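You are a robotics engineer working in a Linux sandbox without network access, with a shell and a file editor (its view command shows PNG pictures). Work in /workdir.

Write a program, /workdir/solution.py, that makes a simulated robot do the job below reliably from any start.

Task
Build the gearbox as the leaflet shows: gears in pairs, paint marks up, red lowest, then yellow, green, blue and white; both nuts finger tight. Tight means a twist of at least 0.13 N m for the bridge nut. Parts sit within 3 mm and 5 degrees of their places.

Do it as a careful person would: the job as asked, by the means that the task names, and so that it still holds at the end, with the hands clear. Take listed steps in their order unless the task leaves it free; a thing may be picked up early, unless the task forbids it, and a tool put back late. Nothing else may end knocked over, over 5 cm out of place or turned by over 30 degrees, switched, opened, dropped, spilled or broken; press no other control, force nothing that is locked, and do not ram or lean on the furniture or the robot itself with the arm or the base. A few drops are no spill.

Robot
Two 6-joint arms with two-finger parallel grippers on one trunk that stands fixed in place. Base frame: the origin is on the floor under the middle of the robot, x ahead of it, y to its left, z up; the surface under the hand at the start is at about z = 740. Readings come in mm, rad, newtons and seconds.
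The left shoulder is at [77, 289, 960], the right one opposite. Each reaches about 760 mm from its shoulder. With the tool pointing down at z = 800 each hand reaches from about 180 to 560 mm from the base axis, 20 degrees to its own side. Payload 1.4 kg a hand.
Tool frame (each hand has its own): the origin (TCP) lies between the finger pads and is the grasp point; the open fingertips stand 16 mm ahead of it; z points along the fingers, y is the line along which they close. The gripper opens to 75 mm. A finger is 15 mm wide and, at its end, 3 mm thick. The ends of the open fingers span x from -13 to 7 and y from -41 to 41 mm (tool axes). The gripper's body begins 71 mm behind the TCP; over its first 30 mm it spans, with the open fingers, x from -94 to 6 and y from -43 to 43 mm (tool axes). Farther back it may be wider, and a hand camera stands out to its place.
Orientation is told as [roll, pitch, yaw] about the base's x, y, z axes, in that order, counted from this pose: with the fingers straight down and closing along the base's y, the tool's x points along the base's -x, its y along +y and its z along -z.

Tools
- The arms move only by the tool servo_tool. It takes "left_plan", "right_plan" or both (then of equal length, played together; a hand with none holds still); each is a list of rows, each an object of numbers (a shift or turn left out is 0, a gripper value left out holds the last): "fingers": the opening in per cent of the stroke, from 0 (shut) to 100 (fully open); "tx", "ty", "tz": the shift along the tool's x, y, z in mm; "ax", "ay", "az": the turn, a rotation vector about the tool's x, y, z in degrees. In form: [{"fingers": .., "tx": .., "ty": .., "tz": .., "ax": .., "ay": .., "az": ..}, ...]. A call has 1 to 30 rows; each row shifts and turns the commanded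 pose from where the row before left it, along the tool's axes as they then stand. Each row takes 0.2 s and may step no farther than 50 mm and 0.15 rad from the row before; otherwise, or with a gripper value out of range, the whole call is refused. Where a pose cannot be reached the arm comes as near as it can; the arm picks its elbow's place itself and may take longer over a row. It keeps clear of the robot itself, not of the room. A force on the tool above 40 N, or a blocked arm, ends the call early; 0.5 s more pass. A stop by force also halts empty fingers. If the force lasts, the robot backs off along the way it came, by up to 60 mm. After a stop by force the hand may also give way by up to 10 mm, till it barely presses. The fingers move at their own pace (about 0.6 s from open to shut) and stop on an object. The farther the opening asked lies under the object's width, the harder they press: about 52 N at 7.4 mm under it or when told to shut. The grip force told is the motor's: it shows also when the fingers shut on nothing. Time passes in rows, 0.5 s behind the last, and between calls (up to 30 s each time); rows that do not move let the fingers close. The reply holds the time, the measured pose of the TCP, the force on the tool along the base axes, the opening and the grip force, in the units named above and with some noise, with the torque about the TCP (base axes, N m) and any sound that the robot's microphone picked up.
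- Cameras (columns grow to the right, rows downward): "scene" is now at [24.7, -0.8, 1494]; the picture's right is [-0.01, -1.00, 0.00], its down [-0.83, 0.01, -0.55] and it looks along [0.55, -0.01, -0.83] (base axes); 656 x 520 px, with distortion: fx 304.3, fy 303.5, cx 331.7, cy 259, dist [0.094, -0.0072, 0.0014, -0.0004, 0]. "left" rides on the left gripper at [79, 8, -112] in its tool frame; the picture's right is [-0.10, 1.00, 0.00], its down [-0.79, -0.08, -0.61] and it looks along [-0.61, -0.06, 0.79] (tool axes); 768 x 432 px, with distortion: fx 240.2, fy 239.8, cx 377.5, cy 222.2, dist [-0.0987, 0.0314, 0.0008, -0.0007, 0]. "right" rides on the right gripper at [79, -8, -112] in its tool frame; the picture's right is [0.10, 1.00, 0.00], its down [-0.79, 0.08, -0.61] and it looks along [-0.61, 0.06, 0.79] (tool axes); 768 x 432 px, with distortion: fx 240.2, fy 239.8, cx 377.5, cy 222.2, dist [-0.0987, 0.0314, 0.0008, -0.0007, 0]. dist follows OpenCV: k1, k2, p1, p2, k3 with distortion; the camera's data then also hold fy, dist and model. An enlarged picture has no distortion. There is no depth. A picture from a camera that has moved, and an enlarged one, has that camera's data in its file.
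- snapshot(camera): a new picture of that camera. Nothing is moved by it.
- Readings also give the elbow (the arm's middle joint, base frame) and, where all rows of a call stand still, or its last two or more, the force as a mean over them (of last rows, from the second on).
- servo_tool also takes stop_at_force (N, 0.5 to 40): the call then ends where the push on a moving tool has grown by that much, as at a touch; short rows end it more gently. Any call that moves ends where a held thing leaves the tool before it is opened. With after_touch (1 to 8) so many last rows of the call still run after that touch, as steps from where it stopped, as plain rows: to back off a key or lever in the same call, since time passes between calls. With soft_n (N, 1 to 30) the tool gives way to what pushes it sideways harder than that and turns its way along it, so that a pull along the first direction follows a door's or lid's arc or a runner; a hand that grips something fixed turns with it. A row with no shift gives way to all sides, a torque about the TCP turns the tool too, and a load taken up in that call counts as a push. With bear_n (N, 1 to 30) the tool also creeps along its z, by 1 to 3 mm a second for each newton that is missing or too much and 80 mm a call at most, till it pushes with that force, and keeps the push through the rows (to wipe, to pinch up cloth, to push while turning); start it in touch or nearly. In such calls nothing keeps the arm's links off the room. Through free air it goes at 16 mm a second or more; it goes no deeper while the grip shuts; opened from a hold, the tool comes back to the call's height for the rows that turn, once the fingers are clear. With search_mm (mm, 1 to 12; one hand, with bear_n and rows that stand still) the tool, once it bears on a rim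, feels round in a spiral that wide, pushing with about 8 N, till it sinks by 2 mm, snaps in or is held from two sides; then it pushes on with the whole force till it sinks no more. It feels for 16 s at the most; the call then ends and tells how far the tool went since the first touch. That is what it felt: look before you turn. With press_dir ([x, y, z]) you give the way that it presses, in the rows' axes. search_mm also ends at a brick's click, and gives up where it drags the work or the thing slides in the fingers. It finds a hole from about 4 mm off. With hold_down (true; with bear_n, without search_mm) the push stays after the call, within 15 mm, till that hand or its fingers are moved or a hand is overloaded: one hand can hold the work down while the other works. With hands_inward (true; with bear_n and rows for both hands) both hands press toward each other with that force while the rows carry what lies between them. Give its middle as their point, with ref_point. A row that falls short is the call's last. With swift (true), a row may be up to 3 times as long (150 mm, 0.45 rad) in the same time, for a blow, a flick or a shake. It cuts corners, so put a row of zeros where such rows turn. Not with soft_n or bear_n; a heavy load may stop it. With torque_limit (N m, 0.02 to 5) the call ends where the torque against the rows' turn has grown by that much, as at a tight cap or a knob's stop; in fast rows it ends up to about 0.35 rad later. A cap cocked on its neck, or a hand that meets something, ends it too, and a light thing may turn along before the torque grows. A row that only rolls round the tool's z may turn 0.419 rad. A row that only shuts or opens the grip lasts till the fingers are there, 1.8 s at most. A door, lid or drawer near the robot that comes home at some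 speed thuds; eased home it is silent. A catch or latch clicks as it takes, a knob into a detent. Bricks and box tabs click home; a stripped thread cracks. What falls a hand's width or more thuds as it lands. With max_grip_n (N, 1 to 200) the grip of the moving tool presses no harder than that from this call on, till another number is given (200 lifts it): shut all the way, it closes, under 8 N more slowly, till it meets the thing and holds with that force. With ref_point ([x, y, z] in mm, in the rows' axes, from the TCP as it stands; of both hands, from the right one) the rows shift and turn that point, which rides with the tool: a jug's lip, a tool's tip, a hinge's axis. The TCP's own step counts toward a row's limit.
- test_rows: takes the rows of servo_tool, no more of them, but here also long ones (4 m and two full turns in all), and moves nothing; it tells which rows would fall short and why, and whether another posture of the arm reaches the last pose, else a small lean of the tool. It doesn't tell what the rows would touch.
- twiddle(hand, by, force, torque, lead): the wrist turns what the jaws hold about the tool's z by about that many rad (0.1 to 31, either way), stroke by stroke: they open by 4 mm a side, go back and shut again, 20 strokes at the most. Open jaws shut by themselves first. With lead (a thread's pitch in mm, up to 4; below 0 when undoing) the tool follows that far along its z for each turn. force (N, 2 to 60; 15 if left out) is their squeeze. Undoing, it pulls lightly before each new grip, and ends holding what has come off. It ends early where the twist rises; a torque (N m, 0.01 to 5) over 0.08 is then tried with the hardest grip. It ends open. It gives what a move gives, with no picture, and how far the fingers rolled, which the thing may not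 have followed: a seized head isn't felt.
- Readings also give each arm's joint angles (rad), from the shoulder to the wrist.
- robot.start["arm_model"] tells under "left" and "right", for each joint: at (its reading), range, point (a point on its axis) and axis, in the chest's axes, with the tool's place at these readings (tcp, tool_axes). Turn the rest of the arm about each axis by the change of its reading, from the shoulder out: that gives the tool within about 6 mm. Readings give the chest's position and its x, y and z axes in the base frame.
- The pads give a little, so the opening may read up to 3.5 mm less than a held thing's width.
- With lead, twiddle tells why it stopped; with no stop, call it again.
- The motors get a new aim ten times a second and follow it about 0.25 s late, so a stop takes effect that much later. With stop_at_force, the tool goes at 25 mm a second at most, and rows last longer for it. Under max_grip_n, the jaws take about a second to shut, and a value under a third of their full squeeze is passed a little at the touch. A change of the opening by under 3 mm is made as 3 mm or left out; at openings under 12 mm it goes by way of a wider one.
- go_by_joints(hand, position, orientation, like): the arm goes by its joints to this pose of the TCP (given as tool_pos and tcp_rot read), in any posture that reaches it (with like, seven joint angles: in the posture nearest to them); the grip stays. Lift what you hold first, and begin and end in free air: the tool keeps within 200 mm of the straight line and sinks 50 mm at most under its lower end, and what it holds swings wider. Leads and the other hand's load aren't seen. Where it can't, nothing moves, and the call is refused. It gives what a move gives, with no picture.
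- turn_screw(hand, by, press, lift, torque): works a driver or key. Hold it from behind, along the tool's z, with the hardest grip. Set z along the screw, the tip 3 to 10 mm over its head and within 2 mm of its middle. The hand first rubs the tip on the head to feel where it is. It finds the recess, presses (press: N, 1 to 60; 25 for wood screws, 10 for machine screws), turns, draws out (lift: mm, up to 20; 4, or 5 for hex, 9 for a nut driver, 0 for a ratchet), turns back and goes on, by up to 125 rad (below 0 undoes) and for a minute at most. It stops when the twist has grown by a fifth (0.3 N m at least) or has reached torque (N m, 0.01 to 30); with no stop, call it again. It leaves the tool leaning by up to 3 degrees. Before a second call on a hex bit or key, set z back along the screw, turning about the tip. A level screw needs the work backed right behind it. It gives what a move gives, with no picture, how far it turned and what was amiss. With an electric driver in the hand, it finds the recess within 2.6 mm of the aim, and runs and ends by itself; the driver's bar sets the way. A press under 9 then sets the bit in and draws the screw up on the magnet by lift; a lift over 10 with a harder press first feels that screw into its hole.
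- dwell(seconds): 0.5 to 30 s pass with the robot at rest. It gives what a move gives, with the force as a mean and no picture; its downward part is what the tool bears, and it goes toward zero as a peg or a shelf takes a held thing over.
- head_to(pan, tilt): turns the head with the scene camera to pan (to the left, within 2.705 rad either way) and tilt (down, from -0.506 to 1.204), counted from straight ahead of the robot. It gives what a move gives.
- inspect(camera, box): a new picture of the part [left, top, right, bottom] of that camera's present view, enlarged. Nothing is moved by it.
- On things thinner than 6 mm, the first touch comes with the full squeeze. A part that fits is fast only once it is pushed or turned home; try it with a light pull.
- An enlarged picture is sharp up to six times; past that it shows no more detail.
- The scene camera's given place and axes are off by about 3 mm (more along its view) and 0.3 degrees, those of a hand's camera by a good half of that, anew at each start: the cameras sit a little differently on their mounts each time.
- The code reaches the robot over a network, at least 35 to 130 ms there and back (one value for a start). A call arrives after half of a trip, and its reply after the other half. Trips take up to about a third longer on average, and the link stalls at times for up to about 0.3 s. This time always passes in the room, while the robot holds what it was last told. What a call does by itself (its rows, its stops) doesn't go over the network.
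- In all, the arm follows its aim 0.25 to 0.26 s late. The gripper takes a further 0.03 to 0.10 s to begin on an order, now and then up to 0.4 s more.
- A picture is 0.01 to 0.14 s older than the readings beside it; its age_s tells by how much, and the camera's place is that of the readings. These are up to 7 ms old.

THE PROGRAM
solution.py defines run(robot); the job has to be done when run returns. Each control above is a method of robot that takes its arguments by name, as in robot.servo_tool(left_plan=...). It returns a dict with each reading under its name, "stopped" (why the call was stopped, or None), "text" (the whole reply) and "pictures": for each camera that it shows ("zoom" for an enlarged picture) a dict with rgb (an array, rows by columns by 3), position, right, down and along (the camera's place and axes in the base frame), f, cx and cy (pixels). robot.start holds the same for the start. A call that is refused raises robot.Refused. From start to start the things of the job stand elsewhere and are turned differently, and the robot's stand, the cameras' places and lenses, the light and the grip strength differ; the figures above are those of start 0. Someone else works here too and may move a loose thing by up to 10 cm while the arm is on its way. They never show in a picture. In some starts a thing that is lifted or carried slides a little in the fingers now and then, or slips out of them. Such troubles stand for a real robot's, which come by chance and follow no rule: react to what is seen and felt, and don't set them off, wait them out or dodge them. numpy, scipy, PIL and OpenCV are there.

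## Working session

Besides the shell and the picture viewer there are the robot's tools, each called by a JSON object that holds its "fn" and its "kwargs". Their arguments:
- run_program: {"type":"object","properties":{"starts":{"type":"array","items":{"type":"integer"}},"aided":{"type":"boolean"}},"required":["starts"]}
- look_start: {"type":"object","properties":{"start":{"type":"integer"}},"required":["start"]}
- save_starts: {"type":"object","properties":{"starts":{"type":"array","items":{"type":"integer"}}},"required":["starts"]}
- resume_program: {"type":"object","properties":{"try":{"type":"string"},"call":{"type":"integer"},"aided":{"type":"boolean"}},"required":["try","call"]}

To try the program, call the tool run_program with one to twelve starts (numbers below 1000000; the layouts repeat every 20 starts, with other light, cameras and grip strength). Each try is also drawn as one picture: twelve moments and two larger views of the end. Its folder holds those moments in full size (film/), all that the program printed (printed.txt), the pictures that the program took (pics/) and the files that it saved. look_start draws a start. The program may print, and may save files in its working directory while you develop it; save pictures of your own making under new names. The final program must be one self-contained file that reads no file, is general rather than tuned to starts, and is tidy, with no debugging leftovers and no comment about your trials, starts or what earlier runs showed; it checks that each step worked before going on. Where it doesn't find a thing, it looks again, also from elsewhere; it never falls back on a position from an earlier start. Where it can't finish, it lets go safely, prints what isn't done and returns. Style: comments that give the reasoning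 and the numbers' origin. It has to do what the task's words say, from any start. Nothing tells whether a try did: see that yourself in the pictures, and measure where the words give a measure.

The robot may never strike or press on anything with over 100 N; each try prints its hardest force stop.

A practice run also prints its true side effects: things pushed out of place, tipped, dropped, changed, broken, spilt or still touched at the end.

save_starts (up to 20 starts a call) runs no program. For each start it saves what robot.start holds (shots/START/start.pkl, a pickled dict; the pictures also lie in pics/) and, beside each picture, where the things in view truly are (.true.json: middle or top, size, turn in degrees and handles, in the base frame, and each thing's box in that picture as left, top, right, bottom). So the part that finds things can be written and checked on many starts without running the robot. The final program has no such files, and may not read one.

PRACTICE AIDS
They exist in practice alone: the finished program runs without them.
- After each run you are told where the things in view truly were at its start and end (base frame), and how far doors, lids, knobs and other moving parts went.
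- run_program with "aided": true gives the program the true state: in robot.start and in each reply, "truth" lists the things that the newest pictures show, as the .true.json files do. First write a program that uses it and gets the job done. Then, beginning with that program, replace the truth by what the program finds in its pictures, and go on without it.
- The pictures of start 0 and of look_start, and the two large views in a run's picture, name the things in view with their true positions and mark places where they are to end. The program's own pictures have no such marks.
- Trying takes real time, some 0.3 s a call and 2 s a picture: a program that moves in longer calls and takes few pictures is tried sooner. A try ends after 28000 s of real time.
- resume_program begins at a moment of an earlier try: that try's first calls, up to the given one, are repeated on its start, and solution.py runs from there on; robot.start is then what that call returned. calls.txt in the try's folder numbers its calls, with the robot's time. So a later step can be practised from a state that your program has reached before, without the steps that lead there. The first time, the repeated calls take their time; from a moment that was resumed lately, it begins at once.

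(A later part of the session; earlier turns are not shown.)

```bash
cd /workdir; cat src/30_calibration* src/40_fitting*
```

```text
# ------------------------------------------------------------------------------------------------
# Self-calibration: the hand cameras see the same corners of the room from many postures, and a
# bundle adjustment finds the joint offsets and camera mounts that make all pictures agree.
# ------------------------------------------------------------------------------------------------
def hand_mask(view):
    """White where a hand camera's whole picture is free of the hand itself."""
    mask = np.full(view.rgb.shape[:2], 255, np.uint8)
    # The fingertips lie just above the picture's middle; the open hand widens below them.
    outline = [(0.37, 0.38), (0.63, 0.38), (0.77, 0.68), (0.72, 1), (0.28, 1), (0.23, 0.68)]
    return cv2.fillPoly(mask, [np.int32(outline * view.size)], 0)


def match_corners(views):
    """SIFT corners followed over the pictures: picture index, track index and bearing of each."""
    sift = cv2.SIFT_create(contrastThreshold=0.015)
    bearings, looks = [], []
    for view in views:
        keys, look = sift.detectAndCompute(cv2.cvtColor(view.rgb, cv2.COLOR_RGB2GRAY), hand_mask(view))
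        # SIFT doubles the picture first, which shifts its corners by a quarter pixel.
        bearings.append(view.bearings(np.array([key.pt for key in keys]) - 0.25))
        looks.append(np.sqrt(look / look.sum(1, keepdims=True)))
    first = np.cumsum([0] + [len(b) for b in bearings])
    links = []
    for i in range(len(views)):
        for j in range(i):
            alike = looks[i] @ looks[j].T
            a, b = np.arange(len(alike)), alike.argmax(1)
            mutual, best = alike.argmax(0)[b] == a, alike[a, b]
            alike[a, b] = -1
            clear = mutual & (1 - best < 0.75 ** 2 * (1 - alike.max(1)))     # Lowe's ratio test
            a, b = a[clear], b[clear]
            if len(a) < 20:
                continue
            x, y = bearings[i][a], bearings[j][b]
            _, fits = cv2.findEssentialMat(x[:, :2] / x[:, 2:], y[:, :2] / y[:, 2:], np.eye(3),
                                           cv2.USAC_MAGSAC, 0.999, 1 / views[i].f[0])
            if fits is not None and fits.sum() >= 20:
                links.append(np.c_[first[i] + a, first[j] + b][fits[:, 0] > 0])
    if not links:
        raise Trouble("the hand cameras show nothing to calibrate on")
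    links = np.vstack(links)
    graph = sparse.coo_matrix((np.ones(len(links)), links.T), shape=(first[-1],) * 2)
    track = connected_components(graph, directed=False)[1]
    picture = np.repeat(np.arange(len(views)), np.diff(first))
    length = np.bincount(track)
    pictures_in = np.bincount(np.unique(np.c_[track, picture], axis=0)[:, 0])
    keep = ((length >= 3) & (length == pictures_in))[track]
    return picture[keep], np.unique(track[keep], return_inverse=True)[1], np.vstack(bearings)[keep]


def summed(index, values, count):
    total = np.zeros((count,) + values.shape[1:])
    np.add.at(total, index, values)
    return total


def triangulate(positions, rays, track, pull=3e-4):
    """The point nearest to each track's rays; rays that hardly cross give one 0.6 m away."""
    count = track.max() + 1
    across = np.eye(3) - rays[:, :, None] * rays[:, None, :]
    A = summed(track, across + pull * np.eye(3), count)
    b = summed(track, np.einsum("nij,nj->ni", across, positions) + pull * (positions + 600 * rays),
               count)
    return np.linalg.solve(A, b[..., None])[..., 0]


def adjust_bundle(shots, picture, track, bearing):
    """Fits each arm's `errors` to its shots, a list of (arm, posture, view).

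    The unknowns are the corners, each picture's own pose, and the arms' errors; each pose is tied
    to what its arm's model gives.  Returns the median miss of a corner in pixels.
    """
    arms = list(dict.fromkeys(arm for arm, _, _ in shots))
    n, m, count, size = len(shots), len(arms), track.max() + 1, len(ERROR_SPREAD)
    focal = shots[0][2].f[0]
    pos, R = map(np.array, zip(*[arm.camera_pose(posture) for arm, posture, _ in shots]))
    corners = None
    for scale in [20] * 5 + [5] * 5 + [2] * 3 + [0] + [2] * 4 + [0.5] * 12:    # px; 0: start anew
        rays = np.einsum("nij,nj->ni", R[picture], bearing)
        if corners is None or not scale:
            corners = triangulate(pos[picture], rays, track)
        if not scale:
            continue
        reach = corners[track] - pos[picture]
        length = np.linalg.norm(reach, axis=1)
        way = reach / length[:, None]
        miss = focal * (way - rays)
        weight = 1 / (scale ** 2 + np.sum(miss ** 2, 1))        # Cauchy: outliers count little
        Jx = focal * (np.eye(3) - way[:, :, None] * way[:, None, :]) / length[:, None, None]
        Jc = np.concatenate([-Jx, focal * cross_matrix(rays)], 2)
        JxT, JcT = (weight[:, None, None] * J.transpose(0, 2, 1) for J in (Jx, Jc))
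        depth = np.bincount(track, length) / np.bincount(track)
        Hx = summed(track, JxT @ Jx, count) + np.eye(3) * (4 / (scale * depth) ** 2)[:, None, None]
        gx = summed(track, np.einsum("nij,nj->ni", JxT, miss), count).ravel()
        rows, cols = np.broadcast_arrays(6 * picture[:, None, None] + np.arange(6)[:, None],
                                         3 * track[:, None, None] + np.arange(3))
        W = sparse.csr_matrix(((JcT @ Jx).ravel(), (rows.ravel(), cols.ravel())),
                              shape=(6 * n, 3 * count))
        Hx_inv = sparse.bsr_matrix((np.linalg.inv(Hx), np.arange(count), np.arange(count + 1)))

        # Normal equations with the corners eliminated, then the ties and the priors on top.
        H, g = np.zeros((6 * n + size * m,) * 2), np.zeros(6 * n + size * m)
        H[:6 * n, :6 * n] = (sparse.block_diag(list(summed(picture, JcT @ Jc, n)))
                             - W @ Hx_inv @ W.T).toarray()
        g[:6 * n] = (summed(picture, np.einsum("nij,nj->ni", JcT, miss), n).ravel()
                     - W @ (Hx_inv @ gx))
        for i, (arm, posture, _) in enumerate(shots):
            model_pos, model_R = arm.camera_pose(posture)
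            by_joint = arm.chain.jacobian(posture.q, model_pos)
            spread = by_joint * JOINT_SCATTER @ (by_joint * JOINT_SCATTER).T
            tie = np.linalg.inv(spread + np.diag(np.repeat([0.2, 3e-4], 3) ** 2))
            J = np.hstack([np.eye(6), -arm.error_effects(posture)])
            index = np.r_[6 * i + np.arange(6), 6 * n + size * arms.index(arm) + np.arange(size)]
            H[np.ix_(index, index)] += J.T @ tie @ J
            g[index] += J.T @ tie @ np.r_[pos[i] - model_pos, turn_of(R[i] @ model_R.T)]
        prior = np.tile(ERROR_SPREAD, m) ** -2.0
        H[6 * n:, 6 * n:] += np.diag(prior)
        g[6 * n:] += prior * np.concatenate([arm.errors - ERROR_GUESS for arm in arms])

        step = -np.linalg.solve(H, g)
        moves = step[:6 * n].reshape(n, 6)
        shift = -(Hx_inv @ (gx + W.T @ step[:6 * n])).reshape(-1, 3)
        corners += shift * np.minimum(1, 0.3 * depth / (np.linalg.norm(shift, axis=1) + 1e-9))[:, None]
        pos, R = pos + moves[:, :3], Rotation.from_rotvec(moves[:, 3:]).as_matrix() @ R
        for arm, change in zip(arms, step[6 * n:].reshape(m, size)):
            arm.errors = arm.errors + change
    adjust_bundle.dev = (pos, R, corners, np.sqrt(np.diag(np.linalg.inv(H)))[6 * n:].reshape(m, size))  # DEV
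    return float(np.median(np.linalg.norm(miss, axis=1)))


# The postures of the left arm's tour (the right one's are mirrored): x, y, z, yaw, lean, roll.
# They cover the reach in which the work is done and turn every joint widely, while neighbouring
# pictures still share most of their view.
TOUR = [(330, 250, 1000, -0.3, 0.0, 0.0), (400, 300, 995, -0.7, 0.2, 0.15),
        (480, 250, 995, -0.9, 0.45, 0.0), (510, 200, 995, -0.3, 0.5, -0.15),
        (460, 60, 1000, -0.55, 0.5, 0.0), (400, 20, 1000, 0.0, 0.35, 0.15),
        (350, 0, 995, 0.4, 0.15, 0.0), (330, 100, 1060, -0.2, 0.3, -0.2),
        (260, 150, 1000, -0.6, -0.1, 0.0), (270, 40, 900, 0.0, 0.1, 0.1),
        (290, 120, 860, -0.4, 0.4, 0.0), (280, 280, 860, -0.2, 0.1, -0.2),
        (300, 380, 900, -0.8, 0.3, 0.2), (300, 350, 1000, 0.2, 0.0, 0.0)]


def tour(arm, is_free):
    """Takes the arm round its tour and returns its shots.  Low postures need free room."""
    shots = []
    for x, y, z, yaw, lean, roll in TOUR:
        p = vec(x, arm.side * y, z)
        while not is_free(p):
            p = p + 20 * UP
        arm.go(p, tool_axes(arm.side * yaw, lean) @ turn(vec(arm.side * roll, 0, 0)), step=35)
        view = arm.look()
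        shots.append((arm, arm.posture, view))
    return shots



# ------------------------------------------------------------------------------------------------
# Finding a thing of known shape in a picture, by laying its edges on the picture's edges.
# ------------------------------------------------------------------------------------------------
class Shape:
    """The edges of a thing in its own frame: z up its axis, from the middle of its top face.

    rims:   (radius, z, face, y): circles; face is +1 or -1 where the plain top face lies outside
            or inside the circle, else 0.
    tubes:  (inner radius, outer radius, low z, high z): they give silhouettes and hide edges.
    lines:  (start, end, normal of one face, normal of the other): straight edges.
    period: the turn about z after which it looks the same; 0 for a round thing.
    """

    def __init__(self, rims=(), tubes=(), lines=(), silhouettes=True, period=0.0):
        self.rims, self.tubes, self.lines = rims, tubes, lines
        self.silhouettes, self.period = silhouettes, period

    def round_part(self):
        """The edges that stay where they are as the thing turns about its z."""
        return Shape([rim for rim in self.rims if not any(rim[3:])], self.tubes, (), self.silhouettes)

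    def edges(self, eye):
        """Points on the edges seen from `eye`, their tangents, and the way into the top face."""
        found = []
        for radius, z, face, *y in self.rims:
            out = heading(np.linspace(0, 2 * np.pi, int(30 + 2 * radius), endpoint=False))
            found.append((vec(0, sum(y), z) + radius * out, np.cross(UP, out), face * out))
        lines = [(a, b) for a, b, m, n in self.lines if max(m @ (eye - a), n @ (eye - a)) > 0]
        for _, radius, low, high in self.tubes if self.silhouettes else ():
            graze = np.arccos(min(radius / norm(eye[:2]), 1))
            for out in heading(np.arctan2(eye[1], eye[0]) + vec(-graze, graze)):
                lines.append((radius * out + low * UP, radius * out + high * UP))
        for a, b in lines:
            count = int(2.5 * np.sqrt(norm(b - a)))
            points = a + (np.arange(count)[:, None] + 0.5) / count * (b - a)
            found.append((points, np.tile(unit(b - a), (count, 1)), 0 * points))
        points, tangents, inward = map(np.vstack, zip(*found))
        seen = ~self.hides(points, eye)
        return points[seen], tangents[seen], inward[seen]

    def hides(self, points, eye, margin=-0.35):
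        """Whether the ray from each point to the eye passes through one of the tubes."""
        ray, hidden = eye - points, np.zeros(len(points), bool)
        nearest = -np.sum(points[:, :2] * ray[:, :2], 1) / np.sum(ray[:, :2] ** 2, 1)
        for inner, outer, low, high in self.tubes:
            t = (vec(low - margin, high + margin)[:, None] - points[:, 2]) / ray[:, 2]
            t = np.clip(np.sort(t, 0), 0, 1)
            t = np.vstack([t, np.clip(nearest, *t)])
            radii = np.linalg.norm(points[:, :2] + t[..., None] * ray[:, :2], axis=2)
            hidden |= (t[1] > t[0]) & (radii.min(0) < outer + margin) & (radii.max(0) > inner - margin)
        return hidden

    def corners(self, margin):
        """The corners of a box round the edges."""
        points = np.vstack([self.edges(vec(1e-3, 0, 1e3))[0], self.edges(vec(1e3, 0, 1e2))[0]])
        return np.array(list(product(*zip(points.min(0) - margin, points.max(0) + margin))))


def in_fingers(local, gap, margin):
    """Whether points (tool axes) lie in a finger: 3 mm thick and 12 mm wide at its end, from where
    it thickens by a third of its length and widens at 45 degrees on the side away from the camera."""
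    x, y, back = local[..., 0], np.abs(local[..., 1]) - gap / 2, 16 - local[..., 2]
    return ((back > -margin) & (x < 7 + margin) & (x > -5 - back - margin)
            & (y > -margin) & (y < 4 + back / 3 + margin))


def behind_hand(view, points):
    """Which points are hidden in a hand camera's picture by the fingers or by what they hold."""
    if view.hand is None:
        return np.zeros(len(points), bool)
    p, R, gap, held = view.hand
    rays = points[:, None] + np.linspace(0.01, 0.9, 60)[:, None] * (view.pos - points)[:, None]
    hidden = in_fingers((rays - p) @ R, gap, 0.5).any(1)
    if held is not None:
        pose = held.pose.moved(p, R)
        for y, radius, low, high in held.part.blocks:
            block, middle = Shape(tubes=[(-1, radius, low, high)]), pose.point((0, y, 0))
            hidden |= block.hides((points - middle) @ pose.R, (view.pos - middle) @ pose.R, margin=1.0)
    return hidden


class Pose:
    """Where a thing is: position and axes, with the covariance of their shift and turn."""

    def __init__(self, p, R=np.eye(3), shift=0.0, tilt=0.0, spin=0.0):
        self.p, self.R, self.cov, self.support = np.array(p, float), R, np.zeros((6, 6)), 0.0
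        self.cov = self.loosened(shift, tilt, spin).cov

    def loosened(self, shift, tilt=0.0, spin=0.0):
        """The same pose, less sure by so much; `shift` is one number or one for each axis."""
        pose, along = copy(self), np.outer(self.R[:, 2], self.R[:, 2])
        pose.cov = self.cov + 1e-9 * np.eye(6)
        pose.cov[:3, :3] += np.diag(np.broadcast_to(shift, 3) ** 2.0)
        pose.cov[3:, 3:] += tilt ** 2 * (np.eye(3) - along) + spin ** 2 * along
        return pose

    def moved(self, p, R):
        """This pose, told in a frame that lies at p with the axes R, in the outer frame."""
        pose, both = copy(self), np.kron(np.eye(2), R)
        pose.p, pose.R, pose.cov = p + R @ self.p, R @ self.R, both @ self.cov @ both.T
        return pose

    def at(self, local, R=np.eye(3)):
        """The pose of another frame on the same thing."""
        pose, lever = copy(self), np.eye(6)
        pose.p, pose.R = self.point(local), self.R @ R
        lever[:3, 3:] = -cross_matrix(pose.p - self.p)
        pose.cov = lever @ self.cov @ lever.T
        return pose

    def seen_from(self, p, R):
        return self.moved(-R.T @ p, R.T)

    def point(self, local):
        return self.p + np.asarray(local, float) @ self.R.T

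    @property
    def axis(self):
        return self.R[:, 2]


def visible_edges(shape, view, p, R):
    """A shape's edges in a picture: the points, their pixels, the edges' normals in the picture,
    and which of them bound the top face (their normals point away from it)."""
    points, tangents, inward = (x @ R.T for x in shape.edges((view.pos - p) @ R))
    points = points + p
    pixels = view.project(points)
    normals = unit((view.project(points + 0.01 * tangents) - pixels)[:, ::-1] * [1, -1])
    facing = np.sum((view.project(points + 0.01 * inward) - pixels) * normals, 1)
    normals[facing > 0] *= -1
    seen = view.inside(pixels, 4) & ~behind_hand(view, points)
    return points[seen], pixels[seen], normals[seen], inward.any(1)[seen]


@lru_cache(maxsize=4)
def gradients(view, blur):
    image = cv2.GaussianBlur(view.image, (0, 0), blur)
    return [cv2.Sobel(image, cv2.CV_32F, *order, scale=0.125) for order in ((1, 0), (0, 1))]


@lru_cache(maxsize=8)
def edge_field(view, blur):
    """The direction of the edge at each pixel as a doubled angle, of length 1 where it is clear."""
    gx, gy = gradients(view, max(0.6 * blur, 0.8))
    xx, yy, xy = (np.sum(a * b, 2) for a, b in ((gx, gx), (gy, gy), (gx, gy)))
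    field = np.dstack([xx - yy, 2 * xy]) / (xx + yy + (8 / (blur + 1.5)) ** 2)[..., None]
    return cv2.GaussianBlur(field, (0, 0), 0.5 * blur)


def edge_scores(shape, view, p, R, shifts, blur):
    """How well a shape's edges run along the picture's when it is shifted so from p."""
    points, _, normals, _ = visible_edges(shape, view, p, R)
    if len(points) < 12:
        return np.full(shifts.shape[:-1], -1.0)
    some = slice(None, None, len(points) // 100 + 1)
    doubled = np.c_[normals[:, 0] ** 2 - normals[:, 1] ** 2, 2 * normals.prod(1)][some]
    met = sample(edge_field(view, round(blur, 1)), view.project(points[some] + shifts[..., None, :]))
    return np.sum(met * doubled, -1).mean(-1)


def peaks(score, count):
    """The flat indices of the highest local maxima of a map."""
    index = np.flatnonzero((score == cv2.dilate(score, np.ones((3, 3)))) & (score > -0.5))
    return index[np.argsort(-score.flat[index])][:count]


def rough_places(shape, view, prior, R, count):
    """The best few positions on a grid over all that the prior allows (three deviations): across
    the picture, and in as many layers of depth as make a difference to the thing's size in it."""
    cov, ray = prior.cov[:3, :3], prior.p - view.pos
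    J = (view.project(prior.p + 0.01 * np.eye(3)) - view.project(prior.p)).T / 0.01
    spread = J @ cov @ J.T + 1e-3 * np.eye(2)
    step = max(0.6 * view.scale(prior.p), 1.0, np.linalg.det(spread) ** 0.25 / 12)
    reach = np.ceil(np.minimum(3 * np.sqrt(np.diag(spread)) / step, 60)).astype(int)
    grid = step * np.stack(np.mgrid[-reach[0]:reach[0] + 1, -reach[1]:reach[1] + 1], -1)
    pull = grid @ np.linalg.inv(spread)
    deep = (ray @ np.linalg.solve(cov, ray)) ** -0.5         # as a share of the distance
    pixels = visible_edges(shape, view, prior.p, R)[1]
    layers = min(int(2 * deep * np.abs(pixels - view.project(prior.p)).max(initial=0) / step), 6)
    depths = np.arange(-layers, layers + 1)[:, None, None] * 3 / (layers + 0.5)
    shifts = (pull @ J @ cov + ray) * (1 + deep * depths[..., None]) - ray
    score = (np.array([edge_scores(shape, view, prior.p, R, layer, step) for layer in shifts])
             - 0.004 * (np.sum(pull * grid, -1) + depths ** 2))
    shifts = np.take_along_axis(shifts, score.argmax(0)[None, :, :, None], 0)
    return prior.p + shifts.reshape(-1, 3)[peaks(score.max(0), count)]


def nearest_edges(view, pixels, normals, on_face, reach):
    """How far along its normal each point finds an edge, and how clear that edge is (0 to 1)."""
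    steps = np.linspace(-2, 2, 25) * reach
    where = pixels[:, None] + steps[:, None] * normals[:, None]
    gx, gy = (sample(slope, where) for slope in gradients(view, 1.0))
    nx, ny = normals.T[:, :, None, None]
    across, along = (np.sum(g ** 2, 2) for g in (gx * nx + gy * ny, gx * ny - gy * nx))
    strength = np.sqrt(np.maximum(across - 3 * along, 0))
    before, here, after = strength[:, :-2], strength[:, 1:-1], strength[:, 2:]
    clear = (here >= before) * (here > after) * here ** 2 / (here ** 2 + 1.5 ** 2)
    if on_face.any():
        # Of the two edges of a chamfer, the one counts that has the top face's colour behind it.
        behind = view.sample(where[on_face, 1:-1] - 2.2 * normals[on_face, None])
        face = np.median(behind[:, 5:10].reshape(-1, 3), 0)
        unlike = np.linalg.norm(behind - face, axis=2) / (12 + 0.12 * norm(face))
        clear[on_face] *= 0.25 + 0.75 / (1 + unlike ** 2)
    best = np.argmax(clear * here ** 0.3 * np.exp(-0.5 * (steps[1:-1] / reach) ** 2), 1)
    before, here, after, clear = (x[np.arange(len(best)), best] for x in (before, here, after, clear))
    between = 0.5 * (after - before) / np.maximum(2 * here - before - after, 1e-6)
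    return steps[1:-1][best] + np.clip(between, -1, 1) * (steps[1] - steps[0]), clear


def refined(shape, view, prior, p, R):
    """Gauss-Newton steps that lay the edges on ever nearer edges of the picture."""
    pose, sureness = copy(prior), np.linalg.inv(prior.cov)
    for reach in (1.0, 0.8, 0.6, 0.5, 0.4, 0.3, 0.3, 0.3):       # mm
        points, pixels, normals, on_face = visible_edges(shape, view, p, R)
        if len(points) < 12:
            return prior
        reach = max(reach * view.scale(p), 0.9 + reach)
        miss, clear = nearest_edges(view, pixels, normals, on_face, reach)
        weight = clear / (1 + (2 * miss / reach) ** 2) ** 2
        by_shift = np.einsum("nkj,nj->nk", view.project(points[:, None] + 0.01 * np.eye(3))
                             - pixels[:, None], normals) / 0.01
        J = np.hstack([by_shift, np.cross(points - p, by_shift)])
        # Neighbouring points err alike, so they are counted as ten, each good to 0.6 px.
        JT = J.T * weight * 10 / len(points) / 0.6 ** 2
        pose.cov = np.linalg.inv(JT @ J + sureness)
        step = pose.cov @ (JT @ miss - sureness @ np.r_[p - prior.p, turn_of(R @ prior.R.T)])
        p, R = p + step[:3], turn(step[3:]) @ R
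    pose.p, pose.R = p, R
    pose.support = np.sum(clear * (np.abs(miss) < 0.6 * reach)) / (len(points) + 10)
    return pose


def fit(shape, view, prior, turns=((0, 0, 0),)):
    """The pose at which a shape fits a picture best, starting from these turns of the prior.
    Its `support` is the share of its edges that the picture shows."""
    # Distance is told by apparent size, which blur and chamfers falsify by some tenths of a per
    # cent; the fit takes that as extra freedom, and what it used of it is taken out afterwards.
    ray, loose = np.r_[prior.p - view.pos, 0, 0, 0], copy(prior)
    loose.cov, loose.support = prior.cov + np.outer(ray, ray) * 0.004 ** 2, 0.0
    starts = [(p, R) for R in (turn(rotvec) @ prior.R for rotvec in turns)
              for p in rough_places(shape, view, loose, R, 3 if len(turns) < 3 else 1)]
    pose = max([loose] + [refined(shape, view, loose, p, R) for p, R in starts],
               key=lambda pose: pose.support)
    gain = prior.cov @ np.linalg.inv(loose.cov)
    step = gain @ np.r_[pose.p - prior.p, turn_of(pose.R @ prior.R.T)]
    pose.p, pose.R = prior.p + step[:3], turn(step[3:]) @ prior.R
    pose.cov = prior.cov - gain @ prior.cov + gain @ pose.cov @ gain.T
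    return pose
```

```bash
cd /workdir; cat src/45_parts* src/50_survey* src/55_room* src/60_bench*
```

```text
# ------------------------------------------------------------------------------------------------
# The kit's parts.  Their sizes were measured in the hand cameras' pictures.
# ------------------------------------------------------------------------------------------------
MAT = 752.0                  # the mat's top; the frame is levelled so that it lies there
THIN, THICK = 8.5, 11.0      # the shafts' radii
SHAFT_LENGTH = 155.0
BEARING_TOP, SHAFT_TOP, SHOULDER, STUD_TOP = MAT + 30, MAT + 160, MAT + 146.5, MAT + 174
# The base and the bridge have their origin on the thick shaft's axis and y toward the thin one's.
SHAFT_AT, STUD_AT = {THIN: 62.0, THICK: 0.0}, {THIN: 125.0, THICK: -75.0}
BRIDGE_MIDDLE, BRIDGE_SIZE = vec(0, 25, 0), vec(44, 232, 12)
NUT_FLATS, NUT_HEIGHT, PITCH = 17.0, 13.0, 1.5


def prism(corners, height):
    """The top and upright edges of a prism over these corners, given counter-clockwise."""
    corners = np.array(corners, float)
    following = np.roll(corners, -1, 0)
    sides = unit(np.cross(following - corners, UP))
    return ([(a, b, UP, side) for a, b, side in zip(corners, following, sides)]
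            + [(a, a - height * UP, m, n) for a, m, n in zip(corners, sides, np.roll(sides, 1, 0))])


def gear_shape(bore, pitch_radius):
    return Shape([(bore + 1.5, 0, 1), (bore + 6.0, 0, -1)],
                 [(bore + 0.5, bore + 6.5, -7, 0), (bore + 0.5, pitch_radius + 2, -19, -7)], silhouettes=False)


def ring_shape(bore, radius, height):
    return Shape([(bore + 1.0, 0, 1), (radius - 0.4, 0, -1), (radius, 0.4 - height, 0)],
                 [(bore + 0.6, radius, -height, 0)])


def shaft_top_shape(radius, length):
    return Shape([(radius - 2, 0, -1), (radius, -2, 0)], [(-1, radius, -length, -2)])


def shaft_foot_shape(radius, length):
    return Shape([(radius, 2, 0)], [(-1, radius, 2, length)])


def bearing_shape(bore):
    return Shape([(bore + 4.05, 0, 1), (bore + 8.95, 0, -1)])


STUD_SHAPE = Shape([(4, 0, -1), (5, -1.8, 0), (8.7, -27, 0)], [(-1, 5, -27, -1.5), (-1, 9, -50, -27.5)])
NUT_SHAPE = Shape([(5.25, 0, 1), (11, -12.7, 0)], [(5, 8.4, -11, 0), (5, 11, -13, -11)],
                  prism(NUT_FLATS / np.sqrt(3) * heading(np.arange(6) * np.pi / 3), 10.5),
                  silhouettes=False, period=np.pi / 3)
BRIDGE_SHAPE = Shape([(radius, 1, 0, y) for bore, y in SHAFT_AT.items() for radius in (bore + 0.7, bore + 5.6)]
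                     + [(6.3, 0, 0, y) for y in STUD_AT.values()],
                     lines=prism(BRIDGE_MIDDLE + BRIDGE_SIZE / 2 * [[1, 1, 0], [-1, 1, 0], [-1, -1, 0], [1, -1, 0]], 12),
                     period=2 * np.pi)
# Either end of the bridge, from the middle of its stud hole, with y toward the other end.
BRIDGE_END = Shape([(6.3, 0, 0)], lines=prism([(-22, 60, 0), (-22, -16, 0), (22, -16, 0), (22, 60, 0)], 12)[:3])

# Top faces as the cameras show them: a colour, and the range of its brightest channel.
TINTS = {"red": ((200, 70, 68), 60, 255), "yellow": ((205, 180, 55), 70, 255),
         "green": ((55, 150, 85), 50, 255), "blue": ((65, 108, 200), 60, 255),
         "white": ((210, 210, 210), 125, 255), "black": ((40, 40, 44), 0, 95),
         "brass": ((170, 135, 55), 40, 255), "steel": ((150, 150, 155), 40, 255)}


class Part:
    """A part of the kit.  `height` is that of its top face when it stands on the mat; the fingers
    take it by `width`, down to `depth` under that face; its tint shows on a circle of radius
    `mark`; `blocks` are cylinders (y, radius, low z, high z) that hold it; `leads` are the points
    of its underside that have to find their way when it is put in place."""

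    def __init__(self, name, shape, height, width, depth, tint, mark, blocks, bore=0.0, mass=0.0, teeth=0):
        self.name, self.shape, self.height, self.width, self.depth = name, shape, height, width, depth
        self.tint, self.mark = tint, mark * heading(np.arange(12) * np.pi / 6)
        self.blocks, self.bore, self.mass, self.teeth = np.array(blocks, float), bore, mass, teeth
        self.leads, self.middle, self.pose = -height * UP[None], vec(0, self.blocks[:, 0].mean(), 0), None


def steel(radius, bore, height):
    """The mass (kg) of a steel ring."""
    return 7.85e-6 * np.pi * (radius ** 2 - bore ** 2) * height


def shaft(name, radius):
    return Part(name, shaft_top_shape(radius, 120), SHAFT_LENGTH, 2 * radius, 30, "steel", 3,
                [(0, radius, -SHAFT_LENGTH, 0)], radius, steel(radius, 0, SHAFT_LENGTH))


def ring(name, bore, radius, height, tint):
    return Part(name, ring_shape(bore, radius, height), height, 2 * radius, height - 1, tint, bore + 3,
                [(0, radius, -height, 0)], bore, steel(radius, bore, height))


def gear(colour, bore, teeth):
    """The gears are of module 2, so the number of teeth is also the pitch radius.  They are taken
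    by the hub, which stands 7 mm high."""
    return Part(f"{colour} {'bright' if bore == THIN else 'dark'} gear", gear_shape(bore, teeth), 19,
                2 * bore + 13, 7, colour, bore + 3.7, [(0, teeth + 2, -19, -7), (0, bore + 6.5, -7, 0)],
                bore, steel(teeth - 1, bore, 12), teeth)


class Kit:
    """All the parts; `rings` go onto the shafts in this order, as the leaflet shows."""

    def __init__(self):
        self.shafts = [shaft("thin shaft", THIN), shaft("thick shaft", THICK)]
        self.gears = [gear(colour, bore, teeth)
                      for colour, small in (("red", 18), ("yellow", 22), ("green", 26), ("blue", 30), ("white", 34))
                      for bore, teeth in ((THIN, small), (THICK, 62 - small))]
        self.rings = [ring("small collar", THIN, 16.5, 8, "brass"), ring("large collar", THICK, 19, 8, "brass"),
                      *self.gears,
                      ring("small sleeve", THIN, 14, 12, "black"), ring("large sleeve", THICK, 16.5, 12, "black")]
        self.bridge = Part("bridge", BRIDGE_SHAPE, 12, 44, 11, "brass", THICK + 3.2,
                           [(y, 24, -12, 0) for y in np.linspace(-72, 122, 11)], mass=0.27)
        self.bridge.leads = np.array([(0, y, -12) for y in STUD_AT.values()])
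        self.nuts = [Part(name, NUT_SHAPE, NUT_HEIGHT, NUT_FLATS, 10, "brass", 7, [(0, 11, -13, 0)], mass=0.02)
                     for name in ("first nut", "second nut")]
        self.bearings = [Part(name, bearing_shape(bore), BEARING_TOP - MAT, 0, 0, "black", bore + 6.5,
                              [(0, bore + 18.5, -30, 0)], bore)
                         for name, bore in (("small bearing", THIN), ("large bearing", THICK))]
        self.parts = [*self.shafts, *self.rings, self.bridge, *self.nuts, *self.bearings]


# ------------------------------------------------------------------------------------------------
# Finding the parts on the mat with the scene camera.
# ------------------------------------------------------------------------------------------------
def tint_likeness(colours, tint):
    """0 to 1: by hue and saturation, which the light changes little, and a wide range of shade."""
    colour, darkest, brightest = TINTS[tint]
    chroma = lambda c: (c + 10) / np.sum(c + 10, -1, keepdims=True)
    shade = colours.max(-1)
    astray = np.maximum(darkest - shade, 0) + np.maximum(shade - brightest, 0)
    unlike = np.sum((chroma(colours) - chroma(vec(*colour))) ** 2, -1)
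    return np.exp(-0.5 * (unlike / 0.11 ** 2 + (astray / 20) ** 2))


def toothed(view, pose, teeth):
    """0 to 1: how much of the flicker along a gear's pitch circle has the rhythm of its teeth."""
    angles = np.arange(360) * np.pi / 180
    grey = view.colours(pose.point(teeth * heading(angles) - 7 * UP)).mean(1)
    power = np.abs(np.fft.rfft(grey)) ** 2
    return power[teeth - 1:teeth + 2].sum() / (power[12:60].sum() + 1e4)


def likeness(part, view, pose):
    """0 to 1: how surely the thing that was fitted at this pose is that part."""
    value = pose.support * np.median(tint_likeness(view.colours(pose.point(part.mark)), part.tint))
    return value * min(1, 0.1 + 2 * toothed(view, pose, part.teeth)) if part.teeth else value


def search(part, tiles):
    """The poses at which pictures show a part on the mat, the likeliest first.  A tile is a picture
    and an area (x0, x1, y0, y1).  The tint picks the places at which the edges are tried."""
    step, rough, found = 1.5, [], []
    for view, area in tiles:
        x, y = np.mgrid[area[0]:area[1]:step, area[2]:area[3]:step]
        places = np.dstack([x, y, np.full_like(x, MAT + part.height)])
        middle, pixels = places.mean((0, 1)), view.project(places[:, :, None] + part.mark[::3])
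        likely = (tint_likeness(view.sample(pixels), part.tint).mean(-1) > 0.4) & view.inside(pixels).all(-1)
        score = np.full(x.shape, -1.0)
        score[likely] = edge_scores(part.shape.round_part(), view, middle, np.eye(3),
                                    places[likely] - middle, step * view.scale(middle))
        rough += [(score.flat[i], view, places.reshape(-1, 3)[i]) for i in peaks(score, 5)]
    for _, view, p in sorted(rough, key=lambda r: -r[0])[:10]:
        turns = [turn(spin * UP) for spin in np.arange(0, part.shape.period or 0.01, 0.05)]
        R = max(turns, key=lambda R: edge_scores(part.shape, view, p, R, np.zeros(3), step * view.scale(p)))
        pose = fit(part.shape, view, Pose(p, R, (1.5, 1.5, 0.3), 0.005, 0.1))
        found.append((likeness(part, view, pose), pose))
    return [pose for value, pose in sorted(found, key=lambda f: -f[0]) if value > 0.3]


def scene_tiles(robot, pan=0.0, tilt=1.0):
    """Enlarged pictures of all of the table that the hands reach, with the area of each."""
    robot.head_to(pan=pan, tilt=tilt)
    lens, tiles = View(robot.snapshot(camera="scene")["pictures"]["scene"]), []
    for xs, ys in product(((280, 470), (470, 660)), ((-450, -150), (-150, 150), (150, 450))):
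        corners = list(product(xs + vec(-25, 25), ys + vec(-25, 25), (MAT, MAT + SHAFT_LENGTH + 10)))
        reply = robot.inspect(camera="scene", box=box_round(lens, corners))
        tiles.append((View(reply["pictures"]["zoom"]), xs + ys))
    return tiles


def observe(arm, shape, prior, turns=((0, 0, 0),)):
    """Takes an enlarged picture of where a thing should be, and fits its shape there."""
    spread = 2.5 * np.sqrt(np.diag(prior.cov)[:3])
    view = arm.look(prior.point(shape.corners(4)) + np.array(list(product(*zip(-spread, spread)))) @ prior.R.T)
    return fit(shape, view, prior, turns), view


def level_frame(arms, shots, gears):
    """Turns and shifts the arms' common frame, which the bundle adjustment leaves up to some degrees
    off, so that the gears lie where the survey has them: on a level mat."""
    def move(shift, R):
        for arm in arms:
            arm.links = arm.links.moved(shift, R)
            arm.moved_to(arm.posture.q)
            arm.goal = shift + R @ arm.goal[0], R @ arm.goal[1]

    # The TCP's readings are right to some millimetres, which is good enough to find the gears by.
    move(*rigid_fit([arm.tool_pose(posture)[0] for arm, posture, _ in shots],
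                    [arm.chain.pose(posture.q)[0] for arm, posture, _ in shots]))
    seen = {}
    for arm in arms:
        for x, y, yaw, lean in ((490, 230, -0.9, 0.3), (440, 150, 0.5, 0.2)):
            arm.go(vec(x, arm.side * y, 975), tool_axes(arm.side * yaw, lean))
            for gear in gears:
                prior = seen.get(gear, Pose(gear.pose.p, shift=(7, 7, 4))).loosened(0.5, 0.01)
                if arm.side * prior.p[1] > 0 and arm.sees(prior.p):
                    pose, view = observe(arm, gear.shape, prior)
                    note(gear.name, '%.2f' % likeness(gear, view, pose), pose.p - gear.pose.p, np.degrees(turn_of(pose.R)))  # DEV
                    if likeness(gear, view, pose) > 0.3:
                        seen[gear] = pose
        arm.park()
    if len(seen) < 5:
        raise Trouble("the hand cameras show too few gears to level the frame by")
    shift, R = rigid_fit([pose.p for pose in seen.values()], [gear.pose.p for gear in seen])
    move(shift, R)
    for gear, pose in seen.items():
        gear.pose = Pose(shift + R @ pose.p)
    note(np.degrees(turn_of(R)), np.array([g.pose.p[2] for g in seen]))  # DEV


# ------------------------------------------------------------------------------------------------
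# Keeping clear.  What stands on the mat is a list of upright cylinders (x, y, radius, top), and
# what moves is a cloud of spheres (x, y, z, radius).
# ------------------------------------------------------------------------------------------------
EMPTY = np.zeros((0, 4))


def spheres_along(a, b, radius, pitch=7.0):
    a, b = np.asarray(a, float), np.asarray(b, float)
    return np.linspace(np.r_[a, radius], np.r_[b, radius], int(norm(b - a) / pitch) + 2)


@lru_cache(maxsize=64)
def hand_spheres(gap, side):
    """The hand in the tool's axes, measured in the other hand's pictures: the fingers, which widen
    and thicken toward the body, the body's face, its motor, and the camera on its bar."""
    cloud = []
    for back, sign in product(np.linspace(0, 78, 13), (-1, 1)):
        far, thick = np.interp(back, (0, 42, 58, 66), (-5, -43, -70, -100)), 3 + back / 3
        for y in (gap / 2, gap / 2 + thick):
            cloud.append(spheres_along((7, sign * y, 16 - back), (far, sign * y, 16 - back), 0))
    cloud += [spheres_along((5, y, -67), (-92, y, -67), 5) for y in np.linspace(-38, 38, 11)]
    cloud += [spheres_along((-44, 0, -95), (-44, 0, -190), 32, 15),
              spheres_along((0, 8 * side, -123), (88, 8 * side, -123), 8),
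              spheres_along((86, 8 * side, -120), (90, 8 * side, -124), 19)]
    return np.vstack(cloud)


def placed(spheres, p, R):
    return np.c_[p + spheres[:, :3] @ R.T, spheres[:, 3]]


def points_of(part):
    """Points on a part's sides and underside, in its own frame, as spheres of no size."""
    cloud = []
    for y, radius, low, high in part.blocks:
        circles = [(radius, z) for z in np.arange(low, high, 15)]
        for r, z in circles + [(r, low) for r in np.arange(0.1, radius - 4, 9)]:
            cloud.append(vec(0, y, z) + r * heading(np.arange(0, 2 * np.pi, 8 / r)))
    return np.pad(np.vstack(cloud), ((0, 0), (0, 1)))


def cylinders_of(blocks, pose):
    """Cylinders that hold these blocks; a block that lies or leans is covered by a row of them."""
    if abs(pose.axis[2]) > 0.99:
        return [(*pose.point((0, y, high))[:2], radius, max(pose.point([(0, y, low), (0, y, high)])[:, 2]))
                for y, radius, low, high in blocks]
    return [(x, y, r, z + r) for at, radius, low, high in blocks
            for x, y, z, r in spheres_along(*pose.point([(0, at, low), (0, at, high)]), radius)]


def distance(spheres, cylinders):
    """The least distance between a cloud and the cylinders; below 0 where they overlap."""
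    aside = np.linalg.norm(spheres[:, None, :2] - cylinders[:, :2], axis=2) - cylinders[:, 2]
    above = spheres[:, 2:3] - cylinders[:, 3]
    apart = np.hypot(np.maximum(aside, 0), np.maximum(above, 0)) + np.minimum(np.maximum(aside, above), 0)
    return float(np.min(apart - spheres[:, 3:]))


def clearance(arm, poses, gap, cylinders, cargo=EMPTY, bend=0.7, floor=-np.inf):
    """How near hand, forearm and cargo come to the cylinders in these poses; -inf out of reach.
    It looks no further once the room is under `floor`."""
    least, links, hand = np.inf, None, np.vstack([hand_spheres(round(gap), arm.side), cargo])
    for p, R in poses:
        links = arm.links_for(p, R, links, bend)
        if links is None:
            return -np.inf
        elbow, wrist = arm.links.frames(links)[2][2:4]
        motors = spheres_along(p + R @ vec(-44, 0, -166), wrist, 50, 25)
        cloud = np.vstack([placed(hand, p, R), motors, spheres_along(elbow, wrist, 45, 30)])
        least = min(least, distance(cloud, cylinders))
        if least < floor:
            break
    return least


def detours(p0, R0, p, R):
    """Ways between two poses as lists of legs, the shortest first: straight, over what is between
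    them, or round it on the near or the far side."""
    ways = []
    for option in product((0, 15, 30, 50, 80, 120, 170, 230), (0, -60, -130, 60, 120), (0, 0.5), (0, -0.5, 0.5)):
        rise, aside, arch, early = option
        a, b = (at_height(end, max(end[2], min(p0[2], p[2]) + rise)) for end in (p0, p))
        via = (a + b) / 2 + vec(aside, 0, arch * abs(a[2] - b[2])), turn((0.5 + early) * turn_of(R @ R0.T)) @ R0
        corners = [(p0, R0), (a, R0), via, (b, R), (p, R)] if any(option) else [(p0, R0), (p, R)]
        legs = [(a, b) for a, b in zip(corners, corners[1:]) if norm(a[0] - b[0]) + norm(a[1] - b[1]) > 1e-3]
        ways.append((sum(norm(a[0] - b[0]) for a, b in legs) + 20 * abs(early), legs))
    return [legs for _, legs in sorted(ways, key=lambda way: way[0])]


def route(arm, p, R, gap, cylinders, cargo):
    """Poses that lead to p, R by the shortest way that has room to spare, else by the roomiest."""
    room_at = lambda poses, floor: clearance(arm, poses, gap, cylinders, cargo, 0.55, floor)
    ends = min(room_at([end], -np.inf) for end in (arm.goal, (p, R)))    # no way has more room
    most, best = min(0, ends - 3), None
    for legs in detours(*arm.goal, p, R):
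        room = room_at([pose for a, b in legs for pose in arm.poses_to(*b, 12, a)], most + 0.5)
        if room > most + 0.5:
            most, best = room, [pose for a, b in legs for pose in arm.poses_to(*b, 30, a)] or [(p, R)]
        if most > min(18, ends - 2):
            break
    if best is None:
        raise Trouble(f"the {arm.name} hand finds no free way")
    return best


# ------------------------------------------------------------------------------------------------
# The bench: the robot with what it knows of the things before it.
# ------------------------------------------------------------------------------------------------
# The base without its bearings, as blocks: the plate, and each post with its foot.
BASE_BLOCKS = [(y, radius, -30, -24) for y, radius in ((0, 58), (62, 45), (-40, 42), (95, 35))] + [
    (y, radius, -30, top) for y in STUD_AT.values()
    for radius, top in ((27, -24), (16, -8), (9, SHOULDER - BEARING_TOP), (5, STUD_TOP - BEARING_TOP))]


class Bench:
    def __init__(self, robot):
        self.robot, self.kit = robot, Kit()
        self.arms = [Arm(robot, name) for name in ("left", "right")]
        self.cups = []

    def prepare(self):
        """Finds all the parts, and calibrates the arms."""
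        for arm in self.arms:
            arm.jump(*arm.parking)
        self.survey(self.kit.parts)
        self.cups = [(*shaft.pose.p[:2], 17, MAT + 21) for shaft in self.kit.shafts]
        shots = []
        for arm in self.arms:
            shots += tour(arm, lambda p: True)
            arm.park()
        adjust_bundle(shots, *match_corners([view for _, _, view in shots]))
        level_frame(self.arms, shots, self.kit.gears)

    def survey(self, parts):
        """Finds these parts on the mat.  The arms must be parked."""
        missing = list(parts)
        for pan, tilt in ((0.0, 1.0), (0.35, 0.85), (-0.35, 1.15)):
            tiles = scene_tiles(self.robot, pan, tilt)
            for part in list(missing):
                taken = self.cups + [other.pose.p for other in self.kit.parts
                                     if other.shape is part.shape and other not in missing]
                for pose in search(part, tiles):
                    if part in self.kit.shafts or all(norm(pose.p[:2] - spot[:2]) > 18 for spot in taken):
                        part.pose = Pose(pose.p, pose.R).loosened((4, 4, 1), 0.01, 0.03)
                        missing.remove(part)
                        break
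            if not missing:
                return
        raise Trouble("not found: " + ", ".join(part.name for part in missing))

    def base(self):
        small, large = (bearing.pose.p for bearing in self.kit.bearings)
        x, y, _ = small - large
        return Pose(large, turn(np.arctan2(-x, y) * UP))

    def cylinders(self, *without):
        found = self.cups + cylinders_of(BASE_BLOCKS, self.base())
        for part in self.kit.parts:
            if part not in without:
                found = found + cylinders_of(part.blocks, part.pose)
        return np.array(found)

    def around(self, arm):
        """What an arm has to keep clear of, and the cargo that it has to keep clear."""
        if not arm.held:
            return self.cylinders(), EMPTY
        return self.cylinders(arm.held.part), placed(points_of(arm.held.part), arm.held.pose.p, arm.held.pose.R)

    def travel(self, arm, p, R, opening=None, learn=0.6):
        """Takes the hand, and what it holds, to a pose by a free way."""
        arm.follow(route(arm, p, R, max(arm.gap, opening or 0), *self.around(arm)), opening, learn)

    def park(self, arm):
        self.travel(arm, *arm.parking, learn=0.0)
```

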